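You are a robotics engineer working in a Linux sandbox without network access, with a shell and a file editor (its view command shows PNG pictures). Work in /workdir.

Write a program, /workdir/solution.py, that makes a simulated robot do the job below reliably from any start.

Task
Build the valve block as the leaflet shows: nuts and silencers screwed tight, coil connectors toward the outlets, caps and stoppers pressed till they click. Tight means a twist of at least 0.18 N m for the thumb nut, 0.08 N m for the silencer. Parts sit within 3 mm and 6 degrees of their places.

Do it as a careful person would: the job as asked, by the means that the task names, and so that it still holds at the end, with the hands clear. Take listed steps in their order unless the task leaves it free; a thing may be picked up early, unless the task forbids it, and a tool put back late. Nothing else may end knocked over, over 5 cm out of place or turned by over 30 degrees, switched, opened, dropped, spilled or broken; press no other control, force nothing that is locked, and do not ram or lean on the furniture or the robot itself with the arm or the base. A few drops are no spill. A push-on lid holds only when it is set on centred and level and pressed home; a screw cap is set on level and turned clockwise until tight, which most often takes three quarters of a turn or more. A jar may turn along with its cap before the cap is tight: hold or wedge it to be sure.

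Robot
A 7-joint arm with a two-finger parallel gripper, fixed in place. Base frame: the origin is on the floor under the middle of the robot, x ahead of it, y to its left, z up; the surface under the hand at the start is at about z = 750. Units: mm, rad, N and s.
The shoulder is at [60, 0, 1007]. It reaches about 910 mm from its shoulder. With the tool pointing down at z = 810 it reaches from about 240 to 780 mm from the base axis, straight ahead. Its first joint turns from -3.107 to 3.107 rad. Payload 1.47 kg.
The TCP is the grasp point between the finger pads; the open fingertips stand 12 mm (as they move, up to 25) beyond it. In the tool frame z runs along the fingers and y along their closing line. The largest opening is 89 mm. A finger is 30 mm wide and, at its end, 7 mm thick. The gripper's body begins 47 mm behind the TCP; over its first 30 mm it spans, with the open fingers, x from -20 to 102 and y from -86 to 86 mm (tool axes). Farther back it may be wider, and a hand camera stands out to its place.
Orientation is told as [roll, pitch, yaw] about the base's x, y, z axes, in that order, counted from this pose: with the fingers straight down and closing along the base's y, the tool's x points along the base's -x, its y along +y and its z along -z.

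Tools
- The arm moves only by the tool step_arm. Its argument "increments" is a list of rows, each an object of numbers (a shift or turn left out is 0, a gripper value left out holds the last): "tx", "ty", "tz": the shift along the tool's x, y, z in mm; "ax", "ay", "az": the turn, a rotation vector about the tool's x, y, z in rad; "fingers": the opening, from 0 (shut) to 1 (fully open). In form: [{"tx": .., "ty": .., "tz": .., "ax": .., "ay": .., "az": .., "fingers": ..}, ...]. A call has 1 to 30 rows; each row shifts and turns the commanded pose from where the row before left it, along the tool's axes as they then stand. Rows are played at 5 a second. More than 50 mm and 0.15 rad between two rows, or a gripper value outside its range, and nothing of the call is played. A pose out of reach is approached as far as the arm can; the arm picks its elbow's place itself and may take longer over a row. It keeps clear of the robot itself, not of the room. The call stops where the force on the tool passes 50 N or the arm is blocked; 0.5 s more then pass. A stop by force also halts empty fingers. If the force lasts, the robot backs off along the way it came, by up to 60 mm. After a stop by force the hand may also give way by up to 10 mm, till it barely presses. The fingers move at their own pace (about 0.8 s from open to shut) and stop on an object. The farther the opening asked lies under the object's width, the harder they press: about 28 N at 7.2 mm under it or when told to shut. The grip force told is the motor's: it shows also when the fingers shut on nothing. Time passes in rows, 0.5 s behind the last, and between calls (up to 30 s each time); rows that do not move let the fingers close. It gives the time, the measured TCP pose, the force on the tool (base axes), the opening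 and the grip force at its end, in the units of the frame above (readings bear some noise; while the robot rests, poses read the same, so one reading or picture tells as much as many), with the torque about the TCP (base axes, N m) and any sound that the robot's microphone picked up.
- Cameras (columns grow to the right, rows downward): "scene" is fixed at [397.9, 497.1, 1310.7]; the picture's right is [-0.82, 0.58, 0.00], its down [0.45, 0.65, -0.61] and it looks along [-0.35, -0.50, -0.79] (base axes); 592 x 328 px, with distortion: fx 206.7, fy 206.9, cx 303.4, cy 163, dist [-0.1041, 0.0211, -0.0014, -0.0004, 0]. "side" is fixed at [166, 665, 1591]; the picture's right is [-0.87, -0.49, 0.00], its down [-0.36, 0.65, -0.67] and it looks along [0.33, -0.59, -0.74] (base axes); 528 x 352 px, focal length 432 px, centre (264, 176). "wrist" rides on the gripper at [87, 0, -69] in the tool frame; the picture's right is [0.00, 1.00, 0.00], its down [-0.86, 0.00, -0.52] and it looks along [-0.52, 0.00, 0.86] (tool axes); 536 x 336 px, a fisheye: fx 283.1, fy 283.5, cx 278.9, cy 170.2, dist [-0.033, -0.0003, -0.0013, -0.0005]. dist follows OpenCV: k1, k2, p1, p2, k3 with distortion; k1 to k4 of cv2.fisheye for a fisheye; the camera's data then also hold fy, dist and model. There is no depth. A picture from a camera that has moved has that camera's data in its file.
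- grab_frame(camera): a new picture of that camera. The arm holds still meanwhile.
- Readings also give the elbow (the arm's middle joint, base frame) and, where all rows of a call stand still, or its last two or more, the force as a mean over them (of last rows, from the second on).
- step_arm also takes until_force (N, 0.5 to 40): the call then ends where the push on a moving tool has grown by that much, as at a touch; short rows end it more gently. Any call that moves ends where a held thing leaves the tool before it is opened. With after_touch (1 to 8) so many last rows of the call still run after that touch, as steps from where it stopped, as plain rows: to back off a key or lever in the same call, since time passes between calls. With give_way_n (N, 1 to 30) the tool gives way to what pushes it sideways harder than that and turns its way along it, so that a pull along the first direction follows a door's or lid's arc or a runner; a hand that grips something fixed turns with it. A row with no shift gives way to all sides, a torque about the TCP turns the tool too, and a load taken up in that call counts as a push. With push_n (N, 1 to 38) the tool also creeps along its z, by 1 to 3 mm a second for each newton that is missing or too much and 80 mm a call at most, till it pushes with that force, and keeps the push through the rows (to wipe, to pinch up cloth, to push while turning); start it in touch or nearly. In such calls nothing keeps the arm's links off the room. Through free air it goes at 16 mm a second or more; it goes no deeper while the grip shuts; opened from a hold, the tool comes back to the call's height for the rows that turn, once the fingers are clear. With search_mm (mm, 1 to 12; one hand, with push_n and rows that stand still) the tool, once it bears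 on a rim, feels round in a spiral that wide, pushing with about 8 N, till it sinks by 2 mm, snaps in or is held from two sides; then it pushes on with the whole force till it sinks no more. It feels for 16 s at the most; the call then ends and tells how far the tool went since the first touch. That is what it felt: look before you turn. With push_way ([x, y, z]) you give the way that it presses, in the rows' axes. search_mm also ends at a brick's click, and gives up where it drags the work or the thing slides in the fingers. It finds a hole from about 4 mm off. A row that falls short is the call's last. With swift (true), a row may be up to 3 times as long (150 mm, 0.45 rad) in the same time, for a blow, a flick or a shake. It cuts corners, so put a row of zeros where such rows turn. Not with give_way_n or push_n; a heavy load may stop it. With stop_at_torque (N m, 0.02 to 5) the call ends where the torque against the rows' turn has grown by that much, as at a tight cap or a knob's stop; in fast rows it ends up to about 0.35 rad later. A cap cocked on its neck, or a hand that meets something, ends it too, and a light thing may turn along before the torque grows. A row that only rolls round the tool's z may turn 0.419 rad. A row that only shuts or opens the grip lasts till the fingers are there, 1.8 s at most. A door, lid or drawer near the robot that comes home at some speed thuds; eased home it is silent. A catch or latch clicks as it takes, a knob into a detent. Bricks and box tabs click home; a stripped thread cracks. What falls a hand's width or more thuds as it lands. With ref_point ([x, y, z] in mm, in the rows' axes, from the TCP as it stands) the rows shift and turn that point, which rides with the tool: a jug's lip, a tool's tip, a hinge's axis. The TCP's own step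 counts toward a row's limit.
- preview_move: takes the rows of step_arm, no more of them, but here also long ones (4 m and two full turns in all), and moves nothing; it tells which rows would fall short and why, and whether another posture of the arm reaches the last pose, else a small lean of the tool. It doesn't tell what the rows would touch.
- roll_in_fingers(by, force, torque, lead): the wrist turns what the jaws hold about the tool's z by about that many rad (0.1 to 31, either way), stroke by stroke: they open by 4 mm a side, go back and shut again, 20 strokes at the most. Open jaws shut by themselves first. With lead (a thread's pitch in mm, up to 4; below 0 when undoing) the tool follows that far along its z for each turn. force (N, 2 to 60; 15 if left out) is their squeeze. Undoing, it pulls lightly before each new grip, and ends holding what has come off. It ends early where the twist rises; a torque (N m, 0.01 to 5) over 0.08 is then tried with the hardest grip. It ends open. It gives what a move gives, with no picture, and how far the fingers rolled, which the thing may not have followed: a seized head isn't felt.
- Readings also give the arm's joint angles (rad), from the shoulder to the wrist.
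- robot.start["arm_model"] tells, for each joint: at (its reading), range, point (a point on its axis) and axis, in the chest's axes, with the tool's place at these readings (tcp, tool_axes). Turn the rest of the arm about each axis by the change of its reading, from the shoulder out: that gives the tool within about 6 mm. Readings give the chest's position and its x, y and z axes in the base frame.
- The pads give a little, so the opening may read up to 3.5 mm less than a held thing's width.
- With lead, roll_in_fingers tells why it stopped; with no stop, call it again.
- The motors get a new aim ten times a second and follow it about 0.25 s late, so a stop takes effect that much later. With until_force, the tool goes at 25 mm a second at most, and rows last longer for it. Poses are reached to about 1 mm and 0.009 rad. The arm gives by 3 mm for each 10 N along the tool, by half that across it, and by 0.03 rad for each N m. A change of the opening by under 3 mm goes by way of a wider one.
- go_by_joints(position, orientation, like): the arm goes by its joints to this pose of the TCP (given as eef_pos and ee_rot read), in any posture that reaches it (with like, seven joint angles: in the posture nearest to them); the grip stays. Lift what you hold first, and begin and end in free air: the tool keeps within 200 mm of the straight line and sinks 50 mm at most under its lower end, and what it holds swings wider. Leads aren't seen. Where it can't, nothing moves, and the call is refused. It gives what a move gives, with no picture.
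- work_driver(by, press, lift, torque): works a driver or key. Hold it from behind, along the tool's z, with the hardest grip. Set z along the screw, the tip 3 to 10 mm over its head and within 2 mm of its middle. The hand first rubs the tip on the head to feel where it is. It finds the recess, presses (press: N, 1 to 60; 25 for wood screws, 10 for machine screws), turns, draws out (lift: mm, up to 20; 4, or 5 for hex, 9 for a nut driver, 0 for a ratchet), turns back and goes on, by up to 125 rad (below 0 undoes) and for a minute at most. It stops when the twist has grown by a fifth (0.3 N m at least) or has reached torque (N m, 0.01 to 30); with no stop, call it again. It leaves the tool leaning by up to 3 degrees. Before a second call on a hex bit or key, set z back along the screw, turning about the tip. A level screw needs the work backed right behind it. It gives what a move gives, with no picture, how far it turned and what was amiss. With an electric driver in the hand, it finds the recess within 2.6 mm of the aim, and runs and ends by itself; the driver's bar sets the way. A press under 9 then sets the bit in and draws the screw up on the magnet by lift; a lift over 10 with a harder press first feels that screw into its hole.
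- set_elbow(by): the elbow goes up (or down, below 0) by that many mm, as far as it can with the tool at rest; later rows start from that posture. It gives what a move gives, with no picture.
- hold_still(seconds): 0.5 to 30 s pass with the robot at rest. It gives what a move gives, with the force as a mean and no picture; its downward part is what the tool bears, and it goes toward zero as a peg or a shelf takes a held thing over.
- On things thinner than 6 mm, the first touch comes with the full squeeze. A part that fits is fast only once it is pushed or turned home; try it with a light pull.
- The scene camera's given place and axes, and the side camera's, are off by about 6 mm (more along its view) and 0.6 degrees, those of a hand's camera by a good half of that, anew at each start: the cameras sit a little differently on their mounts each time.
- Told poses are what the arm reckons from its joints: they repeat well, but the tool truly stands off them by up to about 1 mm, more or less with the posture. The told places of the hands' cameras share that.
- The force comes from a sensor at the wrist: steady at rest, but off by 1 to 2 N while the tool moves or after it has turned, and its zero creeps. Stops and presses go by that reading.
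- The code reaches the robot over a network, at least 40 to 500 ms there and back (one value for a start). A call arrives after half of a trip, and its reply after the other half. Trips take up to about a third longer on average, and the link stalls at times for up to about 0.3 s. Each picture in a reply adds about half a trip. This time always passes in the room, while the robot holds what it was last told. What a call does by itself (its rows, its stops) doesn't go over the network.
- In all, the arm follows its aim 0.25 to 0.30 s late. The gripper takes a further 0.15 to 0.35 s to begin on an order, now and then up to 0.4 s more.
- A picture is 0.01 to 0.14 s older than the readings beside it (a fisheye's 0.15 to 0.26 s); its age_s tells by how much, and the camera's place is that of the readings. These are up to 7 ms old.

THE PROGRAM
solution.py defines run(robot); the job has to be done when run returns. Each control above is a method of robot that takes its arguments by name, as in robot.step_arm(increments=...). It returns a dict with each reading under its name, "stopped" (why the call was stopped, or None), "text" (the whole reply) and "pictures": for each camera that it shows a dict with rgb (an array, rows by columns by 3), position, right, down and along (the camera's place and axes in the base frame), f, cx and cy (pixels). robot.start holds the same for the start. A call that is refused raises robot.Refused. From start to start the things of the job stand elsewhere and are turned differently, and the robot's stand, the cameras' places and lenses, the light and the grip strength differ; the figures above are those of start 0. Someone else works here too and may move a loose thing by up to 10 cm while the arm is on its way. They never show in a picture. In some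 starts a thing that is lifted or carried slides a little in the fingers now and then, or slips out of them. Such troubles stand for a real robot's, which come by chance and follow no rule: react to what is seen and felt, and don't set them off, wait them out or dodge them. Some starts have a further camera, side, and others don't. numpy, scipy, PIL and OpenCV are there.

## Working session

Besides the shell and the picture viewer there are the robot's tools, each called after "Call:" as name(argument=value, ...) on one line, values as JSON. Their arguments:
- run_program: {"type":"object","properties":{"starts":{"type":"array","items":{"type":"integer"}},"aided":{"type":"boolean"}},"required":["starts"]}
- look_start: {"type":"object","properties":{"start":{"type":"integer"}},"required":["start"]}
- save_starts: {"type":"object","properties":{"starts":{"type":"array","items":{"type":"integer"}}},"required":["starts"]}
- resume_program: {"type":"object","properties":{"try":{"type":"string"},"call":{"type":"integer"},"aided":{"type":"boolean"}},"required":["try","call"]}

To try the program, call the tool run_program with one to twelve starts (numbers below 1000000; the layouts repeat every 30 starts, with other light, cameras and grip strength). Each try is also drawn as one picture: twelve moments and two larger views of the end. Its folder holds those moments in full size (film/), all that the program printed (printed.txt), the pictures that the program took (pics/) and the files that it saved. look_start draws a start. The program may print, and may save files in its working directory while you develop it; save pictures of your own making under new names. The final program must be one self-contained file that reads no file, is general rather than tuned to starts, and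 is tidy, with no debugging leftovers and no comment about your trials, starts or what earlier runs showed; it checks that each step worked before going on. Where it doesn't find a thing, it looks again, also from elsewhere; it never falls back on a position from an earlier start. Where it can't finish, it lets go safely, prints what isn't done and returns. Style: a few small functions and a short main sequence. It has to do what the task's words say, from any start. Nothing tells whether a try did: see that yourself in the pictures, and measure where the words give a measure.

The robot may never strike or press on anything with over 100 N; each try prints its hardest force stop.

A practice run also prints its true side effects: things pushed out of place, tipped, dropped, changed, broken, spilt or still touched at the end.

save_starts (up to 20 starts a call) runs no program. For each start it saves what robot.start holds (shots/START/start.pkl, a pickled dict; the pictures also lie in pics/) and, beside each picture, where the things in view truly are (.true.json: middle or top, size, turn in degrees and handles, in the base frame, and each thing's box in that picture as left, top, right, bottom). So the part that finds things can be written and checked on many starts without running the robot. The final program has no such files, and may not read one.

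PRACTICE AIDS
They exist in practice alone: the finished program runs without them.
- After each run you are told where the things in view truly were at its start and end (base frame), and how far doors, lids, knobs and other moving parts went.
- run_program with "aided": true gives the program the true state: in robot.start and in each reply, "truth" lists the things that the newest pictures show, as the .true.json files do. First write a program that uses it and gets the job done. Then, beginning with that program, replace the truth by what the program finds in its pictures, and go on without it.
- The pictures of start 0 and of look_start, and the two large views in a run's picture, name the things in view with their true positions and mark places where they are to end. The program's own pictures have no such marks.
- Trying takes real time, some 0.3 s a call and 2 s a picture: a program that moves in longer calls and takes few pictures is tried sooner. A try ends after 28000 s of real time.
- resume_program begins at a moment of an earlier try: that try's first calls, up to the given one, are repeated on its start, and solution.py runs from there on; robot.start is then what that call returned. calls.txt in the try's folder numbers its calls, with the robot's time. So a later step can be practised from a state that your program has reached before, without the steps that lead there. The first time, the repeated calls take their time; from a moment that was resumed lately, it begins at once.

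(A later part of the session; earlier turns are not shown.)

```bash
cd /workdir; ls; wc -l src/*.py; cat src/d_arm.py
```

```text
dev
pics
runs
shots
solution.py
src
start0
tmp
  276 src/a_shapes.py
  252 src/b_see.py
  291 src/c_parts.py
  207 src/d_arm.py
  177 src/e_scene.py
  161 src/f_grasp.py
  269 src/g_build.py
   18 src/z_run.py
 1651 total


# ---------------------------------------------------------------- the arm

DOWN = np.diag([-1.0, 1.0, -1.0])
SHOULDER = np.array([60.0, 0.0, 1007.0])
FULL_OPENING = 88.8


def hand_axes(yaw, pitch=0.0):
    """Tool axes; a pitch above 0 lifts the camera's side."""
    return turn([0, 0, yaw]) @ turn([0, pitch, 0]) @ DOWN


def bearing(places):
    return np.arctan2(places[..., 1], places[..., 0] - SHOULDER[0])


def wrist(poses):
    return poses[..., :3, 3] - 247 * poses[..., :3, 2]


def twist(poses):
    """The tool's turn about the vertical, apart from its lean."""
    axes = poses[..., :3, :3] @ DOWN
    return np.arctan2(axes[..., 1, 0] - axes[..., 0, 1], axes[..., 0, 0] + axes[..., 1, 1])


def winding(poses):
    """About the angle that the last joint takes."""
    return wrap(bearing(wrist(poses)) - twist(poses) - np.pi)


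def stretch(poses):
    """The span of upper arm and forearm that a pose needs; they are 649 mm long together."""
    way = SHOULDER - wrist(poses)
    along = (way * poses[..., :3, 2]).sum(-1)
    return np.hypot(along, np.sqrt((way * way).sum(-1) - along ** 2) - 76)


def strain(poses):
    """What it costs to use a pose: nothing in the middle of the arm's range, infinity beyond it."""
    span, wound = stretch(poses), abs(winding(poses))
    radius = np.linalg.norm((wrist(poses) - SHOULDER)[..., :2], axis=-1)
    cost = 0.4 * np.maximum(span - 615, 0) + 12 * np.maximum(wound - 2.4, 0) + 0.1 * np.maximum(330 - radius, 0)
    return np.where((span < 644) & (wound < 2.97) & (radius > 240) & (poses[..., 2, 2] < -0.45), cost, np.inf)


def drawn_in(poses, limit):
    """Poses moved toward the robot till they need no more than that stretch."""
    for _ in range(4):
        inward = unit((SHOULDER - wrist(poses)) * [1, 1, 0])
        poses = frame(inward * np.maximum(stretch(poses) - limit, 0)[..., None]) @ poses
    return poses


def effort(start, poses):
    """About how many rows the way to each pose takes."""
    turned = bearing(wrist(poses)) - winding(poses) - bearing(wrist(start)) + winding(start)
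    leaned = np.linalg.norm(poses[..., :3, 2] - start[:3, 2], axis=-1)
    return np.maximum(apart(start, poses) / 45, np.hypot(turned, leaned) / 0.14)


@cache
def hand_points(opening):
    """Points on the fingers, and on the rest of the hand, in the tool frame."""
    solids = hand_solids(opening)
    body = np.concatenate([gathered(outline, solids[4:], 14)[0], gathered(skin, solids[4:], 16)[0]])
    corners = [put(s.pose, grid(*[(-1, 1)] * 3).reshape(-1, 3) * s.half) for s in solids[:4]]
    return np.float32(np.concatenate([gathered(outline, solids[:4], 7)[0], *corners])), np.float32(body)


def room(poses, points, relief, margin):
    """How high the lowest of the points stands over the relief, for each pose."""
    placed = put(np.float32(poses), points)
    return (placed[..., 2] - relief.under(placed, margin)).min(-1)


class Arm:
    """The robot, with the pose that it was last told to take (aim) and the one that it reads (pose)."""

    def __init__(self, robot):
        self.robot, self.clicked = robot, False
        self.note(robot.start)
        self.aim = self.pose

    def ask(self, control, **arguments):
        try:
            return getattr(self.robot, control)(**arguments)
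        except self.robot.Refused as refusal:
            raise Trouble(f"the robot refused: {refusal}") from None

    def note(self, reading):
        self.reading, self.opening = reading, reading["grip_width"]
        self.clicked |= any(sound in str(reading.get("heard")) for sound in ("snap", "click"))
        self.pose = frame(reading["eef_pos"], Rotation.from_euler("xyz", reading["ee_rot"]).as_matrix() @ DOWN)
        trace(self, reading)  #DEV

    def rows(self, path):
        steps = np.linalg.inv([self.aim, *path[:-1]]) @ np.array(path)
        values = np.c_[steps[:, :3, 3], Rotation.from_matrix(steps[:, :3, :3]).as_rotvec()]
        return [dict(zip(("tx", "ty", "tz", "ax", "ay", "az"), row)) for row in values.tolist()]

    def follow(self, poses, stride=48, opening=None, **options):
        """Plays straight lines through the poses; tells whether it came to their end."""
        path = [self.aim]
        for pose in poses:
            start = path[-1]
            count = int(max(apart(start, pose) / stride, angle_between(start, pose) / 0.147)) + 1
            path += list(between(start, pose, np.arange(1, count + 1)[:, None] / count))
        rows = self.rows(path[1:])
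        if opening is not None:
            rows[0]["fingers"] = opening / FULL_OPENING
        for first in range(0, len(rows), 30):
            self.note(self.ask("step_arm", increments=rows[first:first + 30], **options))
            done = not self.reading["stopped"] and not any(key.startswith("out of reach") for key in self.reading)
            if not done:
                break
        arrived = done and apart(path[-1], self.pose) < 2 and angle_between(path[-1], self.pose) < 0.015
        self.aim = between(path[-1], self.pose, 0.35) if arrived else self.pose
        return done

    def shift(self, way, stride=48, **options):
        return self.follow([frame(way) @ self.aim], stride, **options)

    def feel(self, way, force=3.5, stride=2.5):
        """Moves gently and tells whether it touched something."""
        return not self.shift(way, stride, until_force=force)

    def leave_to(self, control, **arguments):
        """Lets a control move the arm in its own way, and tells why it stopped."""
        self.note(self.ask(control, **arguments))
        self.aim = self.pose
        return self.reading["stopped"] or ""

    def grip(self, opening):
        self.note(self.ask("step_arm", increments=[{"fingers": float(opening / FULL_OPENING)}]))

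    def picture(self):
        shot = self.ask("grab_frame", camera="wrist")
        keep(self, shot)  #DEV
        return Picture(shot["pictures"]["wrist"], self.pose, self.opening)

    def wound(self):
        """The aim's winding, counted on past a half turn if the last joint stands at the other end."""
        angle, joint = winding(self.aim), self.reading["joint angles"][6]
        return angle + 2 * np.pi * np.sign(joint) * (abs(joint - angle) > 5)

    def route(self, goal, relief, body):
        """Poses up to a goal that keep the body's points above the relief and the wrist in its range."""
        ends, windings = np.array([self.aim, goal]), np.array([self.wound(), winding(goal)])
        yaws = bearing(wrist(ends)) - windings - np.pi
        leans = Rotation.from_matrix(ends[:, :3, :3] @ DOWN @ turn(np.outer(-yaws, UP))).as_rotvec()
        length, angle = apart(*ends), np.hypot(yaws[1] - yaws[0], np.linalg.norm(leans[1] - leans[0]))
        shares = np.linspace([1, 0], [0, 1], int(max(length / 40, angle / 0.135)) + 2)
        poses = frame(shares @ ends[:, :3, 3], turn(shares @ leans) @ turn(np.outer(shares @ yaws, UP)) @ DOWN)
        lowest = put(poses, body)[..., 2].min(-1)
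        clear = np.minimum(room(poses, body, relief, 20) - 12, lowest - TABLE - (75 if length > 100 else 0))
        needed, index = poses[:, 2, 3] + np.maximum(-clear, 0), np.arange(len(poses))
        poses[:, 2, 3] = (needed - 20 * np.maximum(abs(index[:, None] - index) - 1, 0)).max(1)
        poses = drawn_in(poses, 643)
        return [poses[0]] * bool(clear[0] < 0) + list(poses) + [poses[-1], goal, goal]

    def in_reach(self, path):
        verdict = self.ask("preview_move", increments=self.rows(path[::-(len(path) // 30 + 1)][::-1]))
        if "every row is in reach" not in verdict: log('preview', len(path), verdict.get('text', str(verdict))[:300].replace('\n', ' '), path[-1][:3, 3], stretch(path[-1]), winding(path[-1]))  #DEV
        return "every row is in reach" in verdict

    def straighten(self, goal, relief, body):
        """Rises over everything, then goes by its joints toward a goal, so that the elbow is on top again."""
        log('straighten', np.round(self.reading["joint angles"], 1))  #DEV
        high = overhead(bearing(wrist(self.aim)), 0.8 * self.wound())
        if not self.follow(self.route(high, relief, body)):
            self.shift(UP * (high - self.aim)[2, 3])
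        if room(self.pose, body, relief, 20) < 70:
            raise Trouble("the arm cannot rise")
        way, wound = float(bearing(wrist(goal))), float(winding(goal))
        high = overhead(way, wound)
        self.leave_to("go_by_joints", position=high[:3, 3].tolist(), orientation=[0, 0, float(twist(high))],
                      like=[way, 0, 0, 1.6, 0, 1.6, wound])

    def travel(self, goal, solids, load=(), opening=None, then=()):
        """Goes to a pose over everything, if it and the poses that are to follow are in reach."""
        relief = Relief(solids, (550, 0), (550, 900), 5)
        body = np.concatenate([*hand_points(round(max(self.opening, opening or 0))), np.reshape(load, (-1, 3))])
        path = self.route(goal, relief, body)
        swivel = abs(self.reading["joint angles"][0] - bearing(wrist(self.pose)))
        if swivel > (2.0 if len(load) else 0.8) or not self.in_reach([*path, *then]):
            self.straighten(goal, relief, body)
            path = self.route(goal, relief, body)
            if not self.in_reach([*path, *then]):
                raise Trouble("a pose is out of reach")
        if apart(path[0], self.aim) > 5 and opening is not None:
            self.follow(path[:1])
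        if not self.follow(path, opening=opening):
            raise Trouble("the arm was held up on its way")


def overhead(way, wound):
    """An upright pose high above the table, of that bearing and that winding."""
    return frame(SHOULDER + [460 * np.cos(way), 460 * np.sin(way), 20], hand_axes(way - wound - np.pi))


def viewpoint(place, yaw, pitch, distance, aside=0.0):
    """The tool's pose that shows a place above the fingers; drawn back toward the robot if that is too far."""
    axes, ahead = hand_axes(yaw, pitch), Picture.mount[:3, 3] + [-0.41 * distance, aside, 0.91 * distance]
    return drawn_in(frame(place - axes @ ahead, axes), 622)
```

```bash
cd /workdir; cat src/f_grasp.py
```

```text
# ---------------------------------------------------------------- choosing grasps
# A hold is the tool's pose in a part's frame. A rest is a part's pose on a floor at z = 0.

Holds = namedtuple("Holds", "width poses cost direct detour rest")
Grasp = namedtuple("Grasp", "cost pose hold width opening rest direct", defaults=[None] * 6)
GAPS = [(6, 4, 0), (4.5, 2, 6), (3, 1, 16), (2, 0, 35)]  # room beside the part, margin to other things, cost


def lean_cost(tools):
    lean = np.arccos(np.clip(-tools[..., 2, 2], -1, 1))
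    return 12 * lean ** 2 + 50 * np.maximum(lean - 0.96, 0) + 30 * abs(tools[..., 2, 1])


def pad_contacts(kind, jaws, pitch):
    """The width between the pads, the holds of one direction in which they meet the first solid, and their costs."""
    body, axes, step = kind.solids[0], jaws @ hand_axes(0, pitch), 1.5 if kind.round else 3
    across = gathered(outline, [body] if kind.round and jaws[2, 1] == 0 else kind.solids, 3)[0] @ jaws[:, 1]
    width, square = np.ptp(across), abs(np.ptp(across) - kind.width) < 1
    tip, half = fingertip(width), abs(body.half @ jaws) * [not kind.round, 0, 1] if square else np.array([6, 0, 6])
    touched = put(body.pose, grid(spread(half[0], 3), [0], spread(half[2], step)).reshape(-1, 3) @ jaws.T) @ axes
    shifts = grid(np.arange(-33, 34, step), [-(across.max() + across.min()) / 2],
                  tip + kind.tips + np.arange(-45, 30, step)).reshape(-1, 1, 3)
    x, _, z = np.moveaxis(touched + shifts, -1, 0)
    inside = np.clip(np.minimum(15 - abs(x), np.minimum(tip - 1.5 - z, z - tip + 30)) / 3, 0, 1)
    firm = inside.mean(1) * 2 * np.linalg.norm(half)
    aside = abs((inside * x).sum(1) / (inside.sum(1) + 1e-9)) + 0.3 * abs(x.mean(1))
    points = kind.points @ axes
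    x, _, z = np.moveaxis(points[abs(points[:, 1] + shifts[0, 0, 1]) > width / 2 + 1] + shifts, -1, 0)
    good = (firm > 2.5) & ~((abs(x) < 18) & (z < tip + 3)).any(1) & (points[:, 2].min() + shifts[:, 0, 2] > -35)
    cost = 120 / np.minimum(firm[good], 18) + 0.5 * aside[good] + (0 if square else 100 + 0.5 * width)
    return width, frame(-shifts[good, 0] @ axes.T, axes), cost


def hanging(tools, width):
    """How high above its rest a part has to be let go so that the hand stays off the floor."""
    upward = tools.reshape(-1, 4, 4)[0, 2, :3]
    fingers, body = ((points @ upward).min() + tools[..., 2, 3] for points in hand_points(round(width + 6)))
    return np.maximum(np.maximum(1.5 - fingers, 9 - body), 0)


@cache
def holds(kind):
    """For each direction of the hand on a part: its holds, which of them can fit it, and the best detour."""
    tables = []
    for jaws, pitch in product(kind.jaws, np.radians(np.arange(-180, 180, 10))):
        rests = [(frame(UP * height, turn(tilt)) @ symmetry, regrasps)
                 for tilt, height, regrasps in [*kind.stances, *kind.topples] for symmetry in kind.symmetries[::24]]
        rests = [(rest, regrasps) for rest, regrasps in rests
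                 if abs(rest[2, :3] @ jaws[:, 1]) < 0.01 and rest[2, :3] @ jaws @ hand_axes(0, pitch)[:, 2] < -0.45]
        width, poses, cost = pad_contacts(kind, jaws, pitch) if rests else (0, [], [])
        if not len(poses):
            continue
        detours, direct = [], np.zeros(len(poses), bool)
        for rest, regrasps in rests:
            tools, height = rest @ poses, rest[2, 3]
            drop = hanging(tools, width)
            detour = 50 + 90 * regrasps + 0.4 * height * drop + lean_cost(tools)
            detours.append((np.where(drop < 9, detour, np.inf), rest))
            if regrasps == 0 and tools[0, 2, 2] < -0.999 and width < kind.width + 1:
                central = np.linalg.norm(tools[:, :2, 3], axis=1) < (1 if kind in SCREWS else 5 + 0.2 * kind.size)
                direct = central & (tools[:, 2, 3] - height - fingertip(width) > kind.tips - 0.1)
        tables.append(Holds(width, poses, cost, direct, *min(detours, key=lambda option: (option[0] + cost).min())))
    return tables


def alike_poses(part):
    """The poses that mean the same for a part; the first of a round part's has its y level."""
    pose = part.pose
    if part.kind.round:
        side = unit(np.cross(UP, pose[:3, 2]) + [0, 1e-6, 0])
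        pose = frame(pose[:3, 3], np.c_[np.cross(side, pose[:3, 2]), side, pose[:3, 2]])
    return pose @ part.kind.symmetries


def way_out(tool):
    """The direction between the fingers that is nearest to upward."""
    return unit(UP - tool[2, 1] * tool[:3, 1])


def likeness(poses, other):
    """From 1 for the same pose to 0 for quite another."""
    differ = np.linalg.norm(poses[..., :3, :3] - other[:3, :3], axis=(-1, -2)) / 0.5 + apart(poses, other) / 60
    return np.exp(-differ ** 2)


def clear_hold(pose, table, cost, relief, limit):
    """The cheapest hold of a table, under a limit, that the hand can get to: its cost, index and opening."""
    best = (limit, None, None)
    for gap, margin, tightness in GAPS:
        some = np.flatnonzero(cost + tightness < best[0])
        if not len(some):
            break
        fingers, body = hand_points(round(table.width + 2 * gap))
        tools = pose @ table.poses[some]
        ways = np.outer((0, 12, 30) if abs(tools[0, 2, 1]) > 0.03 else 0, way_out(tools[0]))
        clear = np.min([room(frame(way) @ tools, fingers, relief, margin) for way in ways], 0)
        total = np.where(clear > 1.2, cost[some] + tightness + 3 * np.maximum(4 - clear, 0), np.inf)
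        first = tools[total.argmin()]
        total[room(first, body, relief, margin + 3) + tools[:, 2, 3] - first[2, 3] < 6] = np.inf
        total += np.maximum(strain(tools), strain(raised(tools, 40)))
        if total.min() < best[0]:
            best = (total.min(), some[total.argmin()], table.width + 2 * gap)
    return best


def plan_grasp(part, slot, relief, start, failed=()):
    """The best grasp on a part: a direct one to fit it with, or one that leads to a better rest."""
    kind, tables, poses = part.kind, holds(part.kind), alike_poses(part)
    firsts = np.array([table.poses[table.cost.argmin()] for table in tables])
    tools = poses[:, None] @ firsts
    at_slot = strain(slot @ kind.symmetries[:, None] @ firsts).min(0) + (0 if part.stance == 0 else np.inf)
    costs = [t.cost + np.where(t.direct, np.minimum(t.detour, s), t.detour) for t, s in zip(tables, at_slot)]
    turning = lean_cost(tools) + 0.2 * effort(start, tools) + sum(50 * likeness(tools, other) for other in failed)
    bounds = turning + [cost.min() for cost in costs] + strain(frame(-20 * unit(tools[..., :3, 3] * [1, 1, 0])) @ tools)
    best = Grasp(np.inf)
    for i, j in zip(*np.unravel_index(bounds.argsort(None), bounds.shape)):
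        if bounds[i, j] >= best.cost - 1:
            break
        table = tables[j]
        cost, index, opening = clear_hold(poses[i], table, costs[j] + turning[i, j], relief, best.cost)
        if index is not None:
            direct = table.direct[index] and at_slot[j] < table.detour[index]
            best = Grasp(cost, poses[i], table.poses[index], table.width, opening, table.rest, direct)
    return best


def plan_drag(part, relief):
    """A pose in which the shut fingertips stand on a part, and the way to draw it out into the open."""
    points, hand, ways = put(part.pose, part.kind.points), np.concatenate(hand_points(0)), 30 * ring(30, 6)
    swept = points + np.linspace(ways / 4, ways, 4)[:, :, None]
    way = ways[sum((relief.under(swept, margin) > swept[..., 2] + 2).mean((0, 2)) for margin in (0, 8, 16)).argmin()]
    top = points[points[:, 2] > points[:, 2].max() - 1].mean(0) + UP * fingertip(0)
    tools = frame(top, turn(np.outer(spread(np.pi, 0.2), UP)) @ DOWN) @ frame(grid(spread(12, 3), [-4, 0, 4], [0]))
    tools = tools.reshape(-1, 4, 4)
    clear = np.minimum(*(room(frame(shift) @ tools, hand, relief, 2) for shift in (0 * way, way)))
    cost = np.where(clear > 3, strain(tools) + (tools[:, :3, 3] - top) @ unit(way), np.inf)
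    return (tools[cost.argmin()], way) if cost.min() < np.inf else None


def plan_rest(kind, grasp, slot, solids, start, failed=()):
    """The tool's pose that sets a held part on free mat so that it is easy to grasp next, and the part's pose."""
    relief = Relief(solids, (520, slot[1, 3]), (480, 800), 2)
    spots = grid(np.arange(350, 700, 20), slot[1, 3] + np.arange(-440, 441, 20), [TABLE]).reshape(-1, 1, 3)
    free = sum(relief.under(spots, margin) <= TABLE for margin in (24, 36, 48, 60))
    poses = frame(spots, turn(np.outer(spread(np.pi, 0.4), UP))) @ grasp.rest
    tools = raised(poses @ grasp.hold, hanging(grasp.rest @ grasp.hold, grasp.width))
    cost = strain(tools) + 0.3 * effort(start, tools) - 8 * free + sum(50 * likeness(tools, other) for other in failed)
    cost += 0.06 * abs(np.linalg.norm(spots[..., :2], axis=-1) - 530) + 0.01 * apart(poses, slot)
    options, (fingers, body) = [], hand_points(round(grasp.width + 10))
    for index in zip(*np.unravel_index(cost.argsort(None), cost.shape)):
        if cost[index] == np.inf or len(options) == 6:
            break
        pose, tool = poses[index], tools[index]
        if (all(likeness(pose, option[2]) < 0.1 for option in options) and room(pose, kind.points, relief, 16) > -2
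                and room(tool, fingers, relief, 8) > 0.5 and room(tool, body, relief, 8) > 7):
            options.append((cost[index] + plan_grasp(Part(kind, pose), slot, relief, tool, failed).cost, tool, pose))
    if not options:
        raise Trouble(f"there is no room to rest a {kind.name}")
    return min(options, key=lambda option: option[0])[1:]
```

```bash
cd /workdir; cat src/g_build.py src/z_run.py
```

```text
# ---------------------------------------------------------------- building

class Builder:
    """Takes parts from the table and fits them."""

    def __init__(self, robot):
        self.arm = Arm(robot)
        self.scene = Scene(self.arm)
        self.kind = self.grasp = None  # what the fingers hold, and how
        self.place, self.astray = None, False  # where the part in work was last, and whether it has left from there
        self.failed = []  # poses at which something went wrong

    def plan(self):
        """Surveys the table, from other viewpoints if need be, and returns the slots."""
        for shift in (0, 45):
            with suppress(Trouble):
                return self.scene.survey(shift)
        return self.scene.survey(-45)

    def bother(self, part):
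        """Near parts are taken first, and those that gave trouble last."""
        return apart(part.pose, frame(self.place)) + 200 * sum(apart(part.pose, pose) < 60 for pose in self.failed)

    def find(self, kind):
        """A loose part of a kind, freshly seen."""
        scene = self.scene
        if self.astray:
            scene.scan(self.place)
        if not any(part.kind is kind for part in scene.loose):
            scene.scan_table()
        part = min((part for part in scene.loose if part.kind is kind), key=self.bother, default=None)
        if part is None:
            raise Trouble(f"no {kind.name} was found")
        self.place, self.astray = part.pose[:3, 3], True
        distances = (260, 300) if kind is PLATE else (185, 215, 260)
        pictures = scene.look(self.place, 2 if part.stance == 0 else 4, but=part, distances=distances)
        part = scene.refit(part, pictures)
        scene.update(pictures, self.place, 60)
        return part

    def approach(self, part, tool, opening):
        """Brings the open fingers round a part and returns the way out."""
        arm, tips = self.arm, put(tool, hand_points(round(opening))[0])[:, 2].min()
        way = way_out(tool) * (put(part.pose, part.kind.points)[:, 2].max() + 14 - tips) / way_out(tool)[2]
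        arm.travel(frame(way) @ tool, self.scene.solids(), opening=opening, then=[tool])
        self.scene.forget(part)
        self.check_stayed(part)
        if all(arm.feel(tool[:3, 3] - arm.aim[:3, 3], stride=4) and apart(arm.pose, tool) > 2.5 for _ in range(2)):
            log('met at', arm.pose[:3, 3] - tool[:3, 3])  #DEV
            arm.shift(way)
            raise Trouble(f"the fingers met something on their way to a {part.kind.name}")
        return way

    def drag(self, part, tool, way):
        """Draws a part away from what hems it in."""
        arm = self.arm
        arm.travel(raised(tool, 20), self.scene.solids(), opening=0, then=[tool])
        self.scene.forget(part)
        if arm.feel(UP * -24):
            pressed = raised(arm.aim, -1.2)
            arm.follow([pressed, frame(way) @ pressed], 4, until_force=15)
        log('dragged', way, (arm.pose - tool)[:3, 3], arm.reading['ft_force'])  #DEV
        arm.shift(UP * 30)

    def take(self, part, slot):
        """Grasps a part and lifts it, unless it is in its slot and bears a light pull."""
        arm, scene, kind = self.arm, self.scene, part.kind
        relief = Relief(scene.solids(part), part.pose[:3, 3], 330, 1)
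        grasp = plan_grasp(part, slot.pose, relief, arm.aim, self.failed)
        if grasp.hold is None:
            self.failed.append(part.pose)
            dump(scene, f'stuck{len(self.failed)}')  #DEV
            if kind is not PLATE and not over(part, slot) and (drag := plan_drag(part, relief)):
                self.drag(part, *drag)
            raise Trouble(f"the hand cannot get to a {kind.name}")
        tool = grasp.pose @ grasp.hold
        log('grasp', kind.name, 'cost', grasp.cost, 'w', grasp.width, grasp.opening, 'direct', grasp.direct, 'lean', np.degrees(np.arccos(-np.clip(tool[2, 2], -1, 1))) * np.sign(tool[2, 0]), 'stretch', float(stretch(tool)), 'wind', float(winding(tool)))  #DEV
        self.failed.append(tool)
        way = self.approach(part, tool, grasp.opening)
        arm.grip(0)
        log('gripped', arm.opening, 'off', arm.pose[:3, 3] - tool[:3, 3])  #DEV
        off = np.linalg.solve(tool, arm.pose)[:3, 3] * [1, 0, 1]  # the pads draw the part into their middle
        self.kind, self.grasp = kind, grasp._replace(hold=grasp.hold @ frame(off))
        self.check_held()
        self.failed.pop()
        caught = lodged(part.pose, slot) and arm.feel(UP * slot.entry, 6, 2)
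        if lodged(part.pose, slot): log('pulled', caught, arm.pose[:3, 3] - tool[:3, 3])  #DEV
        arm.follow([tool if caught else frame(way) @ arm.aim], 12)
        self.check_held()
        if caught and not grasp.direct:
            self.let_go()
            raise Trouble(f"a {kind.name} is stuck")

    def check_stayed(self, part):
        picture = self.arm.picture()
        if part.kind is PLATE:
            pose, met = fit_edges([picture], PLATE.solids, part.pose, LEVEL, (5, 3, 2))
            log('stayed', met, pose[:3, 3] - part.pose[:3, 3], yaw_of(pose) - yaw_of(part.pose))  #DEV
            stayed = met > 0.4 and np.linalg.norm((pose - part.pose)[:2, 3]) < 4
        else:
            score, most = Finder([picture], part.pose[:3, 3], self.scene.solids(), 50).rate(part.kind, part.pose)
            log('stayed', score, most, truly(part.pose[:3, 3]))  #DEV
            stayed = score > 0.15 * part.quality * most - 30
        if not stayed:
            raise Trouble(f"a {part.kind.name} was moved")

    def check_held(self):
        arm, kind = self.arm, self.kind
        least, most = min(kind.width, self.grasp.width) - 4.5, self.grasp.width + 3
        if not (least < arm.opening < most and arm.reading["grip_force"] > 8):
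            self.place, self.astray = arm.pose[:3, 3] * [1, 1, 0] + UP * (TABLE + 15), True
            arm.grip(self.grasp.opening)
            self.kind = self.grasp = None
            raise Trouble(f"the fingers do not hold the {kind.name}")

    def carry(self, tool, then):
        load = put(np.linalg.inv(self.grasp.hold), self.kind.points[::4])
        self.failed.append(tool)
        try:
            self.arm.travel(tool, self.scene.solids(), load, then=[then])
        finally:
            self.check_held()
        self.failed.pop()
        note_hold(self)  #DEV

    def held_pose(self):
        return self.arm.pose @ np.linalg.inv(self.grasp.hold)

    def caught(self, slot):
        """Whether the held part has stayed in its slot."""
        return apart(self.held_pose(), slot.pose) < slot.entry + 6

    def let_go(self):
        arm, top = self.arm, put(self.held_pose(), self.kind.points)[:, 2].max()
        arm.grip(self.grasp.width + 9)
        self.kind = self.grasp = None
        arm.shift(UP * (top + 20 - put(arm.pose, hand_points(round(arm.opening))[0])[:, 2].min()), 15)

    def set_down(self, slot):
        """Rests the held part on the mat."""
        arm, kind = self.arm, self.kind
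        tool, pose = plan_rest(kind, self.grasp, slot.pose, self.scene.solids(), arm.aim, self.failed)
        log('rest', pose[:3, 3], 'lean', np.degrees(np.arccos(-np.clip(tool[2, 2], -1, 1))) * np.sign(tool[2, 0]), 'drop', float(hanging(self.grasp.rest @ self.grasp.hold, self.grasp.width)), 'stretch', float(stretch(tool)), 'wind', float(winding(tool)))  #DEV
        self.carry(raised(tool, 35), tool)
        arm.feel(UP * -37, 2.5, 2)
        log('set down', arm.pose[:3, 3] - tool[:3, 3])  #DEV
        self.let_go()
        self.scene.loose.append(Part(kind, pose, nearest_stance(kind, pose)[0]))
        self.place, self.astray = pose[:3, 3], False

    def fetch(self, slot, there):
        """Gets a part into the fingers upright, resting it on the mat between grasps as often as that takes."""
        if there and lodged(there.pose, slot):
            self.take(there, slot)
            if self.caught(slot):
                return
        for _ in range(6):
            if self.grasp:
                self.set_down(slot)
            self.take(self.find(slot.kind), slot)
            if self.grasp.direct:
                return
        raise Trouble(f"no {slot.kind.name} could be brought upright")

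    def insert(self, slot):
        """Brings the held part over its slot and lets it in, feeling for the hole if it meets the rim."""
        arm, hover = self.arm, slot.entry + 30
        arm.clicked = False
        tools = slot.pose @ slot.kind.symmetries @ self.grasp.hold
        tool = tools[np.argmin(strain(tools) + 3 * abs(winding(tools)) + 0.2 * effort(arm.aim, tools)
                               + sum(50 * likeness(raised(tools, hover), other) for other in self.failed))]
        self.carry(raised(tool, hover), tool)
        for width in (4, 4, 6):
            arm.follow([raised(tool, hover - 9), raised(tool, -4)], 2.5, until_force=3.5)
            log('first touch', (self.held_pose() - slot.pose)[:3, 3])  #DEV
            if (arm.pose - tool)[2, 3] > slot.inside:
                arm.leave_to("step_arm", increments=[{"tz": 0.0}] * 5, push_n=8, search_mm=width)
                log('searched', (self.held_pose() - slot.pose)[:3, 3], (arm.reading['stopped'] or '')[:60])  #DEV
            self.check_held()
            if (arm.pose - tool)[2, 3] < slot.inside + 1:
                return
            arm.follow([raised(tool, hover)] * 2, 12)
            self.check_held()
        raise Trouble(f"the {slot.kind.name} did not go in")

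    def reseat(self, slot):
        """Turns a held part that is caught in its slot the right way, and pushes it down."""
        held, self.arm.clicked = self.held_pose(), True  # a catch that bears a pull has taken
        axes = min(slot.pose @ slot.kind.symmetries, key=lambda pose: angle_between(pose, held))[:3, :3]
        self.arm.follow([frame(held[:3, 3], axes) @ self.grasp.hold] * 2)
        self.arm.feel(UP * -(slot.inside + 3))

    def screw(self, slot):
        """Turns the held part in and tells whether it got tight: it has to bear the torque twice."""
        arm, (lead, torque), borne = self.arm, SCREWS[self.kind], 0
        height = (self.held_pose() - slot.pose)[2, 3]
        for _ in range(6):
            why = arm.leave_to("roll_in_fingers", by=25, lead=lead, torque=torque)
            log('rolled', self.arm.reading.get('fingers rolled'), why[-30:], self.arm.reading.get('heard'), (self.held_pose() - slot.pose)[2, 3])  #DEV
            borne += "torque" in why
            if borne == 2 or (why and "torque" not in why):
                break
            height = max(height - arm.reading.get("fingers rolled", 0) * lead / (2 * np.pi), 1.5)
            crept = (self.held_pose() - slot.pose)[2, 3] - height  # the fingers work their way along the part
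            if abs(crept) > 1:
                arm.feel(UP * -crept)
        return borne == 2

    def press(self, slot):
        """Presses on a part's top with shut fingers and tells whether it has clicked."""
        arm, top = self.arm, slot.pose[2, 3] + slot.kind.points[:, 2].max()
        log('clicked before press', arm.clicked)  #DEV
        arm.grip(0)
        arm.feel(UP * (top + fingertip(0) - 12 - arm.pose[2, 3]), 30, 3)
        log('pressed', arm.pose[2, 3] - fingertip(0) - top, arm.reading['ft_force'], arm.clicked)  #DEV
        arm.shift(UP * 30)
        return arm.clicked

    def fasten(self, slot):
        """Lets go of an inserted part, screwed tight or pressed home if it is of such a kind; tells if it is fast."""
        self.place, self.astray = slot.pose[:3, 3], True
        tight = slot.kind not in SCREWS or self.screw(slot)
        self.let_go()
        return self.press(slot) if slot.kind in SNAPS else tight

    def fit(self, slot, fast=False):
        """Works on a slot till its part is seen to sit fast in it, beginning anew when a step goes wrong."""
        self.place, self.astray, self.failed = slot.pose[:3, 3], fast, []
        tried, reason = fast, f"a {slot.kind.name} does not sit fast in its place"
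        for _ in range(12):
            try:
                there = self.scene.inspect(slot) if tried and not self.grasp else None
                if sits(there, slot) and (fast or slot.kind not in (*SCREWS, *SNAPS)):
                    dump(self.scene, 'now')  #DEV
                    return self.scene.accept(there, slot)
                if tried and not self.grasp: log('TROUBLE redo', fast, bool(there))  #DEV
                fast = False
                self.fetch(slot, there)
                tried = True
                (self.reseat if self.caught(slot) else self.insert)(slot)
                fast = self.fasten(slot)
            except Trouble as trouble:
                log('TROUBLE', trouble)  #DEV
                reason = trouble
        raise Trouble(reason)

    def review(self, done):
        """Looks over the parts that show on the block, and fits anew those that are out of place."""
        scene, pictures = self.scene, []
        for y in (-90, 0, 90):
            pictures = scene.look(put(scene.block, [[0, y, 15]])[0], 2, pictures, distances=(215, 260))
        for slot in done:
            if slot.kind not in (CARTRIDGE, PLATE) and not sits(scene.shown_at(slot, pictures), slot):
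                log('TROUBLE review')  #DEV
                self.fit(slot, fast=True)

    def withdraw(self):
        """Rests whatever is still held and takes the hand clear of the work."""
        arm = self.arm
        with suppress(Trouble):
            if self.grasp:
                self.set_down(Slot(self.kind, self.scene.block, 0, 0))
        with suppress(Trouble):
            if self.grasp:
                arm.feel(UP * (TABLE - arm.pose[2, 3]), stride=5)
                self.let_go()
            arm.follow([drawn_in(raised(arm.aim, max(980 - arm.aim[2, 3], 0)), 635)])


def run(robot):
    builder, plan, done = Builder(robot), [], []
    try:
        plan = builder.plan()
        for slot in plan:
            builder.fit(slot)
            done.append(slot)
            if len(done) in (len(plan) - len(BORES), len(plan)):  # before the caps cover the coils, and at the end
                builder.review(done)
        print("The valve block is built.")
    except Trouble as trouble:
        left = ", ".join(slot.kind.name for slot in plan[len(done):]) if plan else "everything"
        print(f"Not done, because {trouble}. Left to fit: {left or 'a part that came out of place'}.")
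    finally:
        builder.withdraw()
    log('cpu', time.process_time())  #DEV
```

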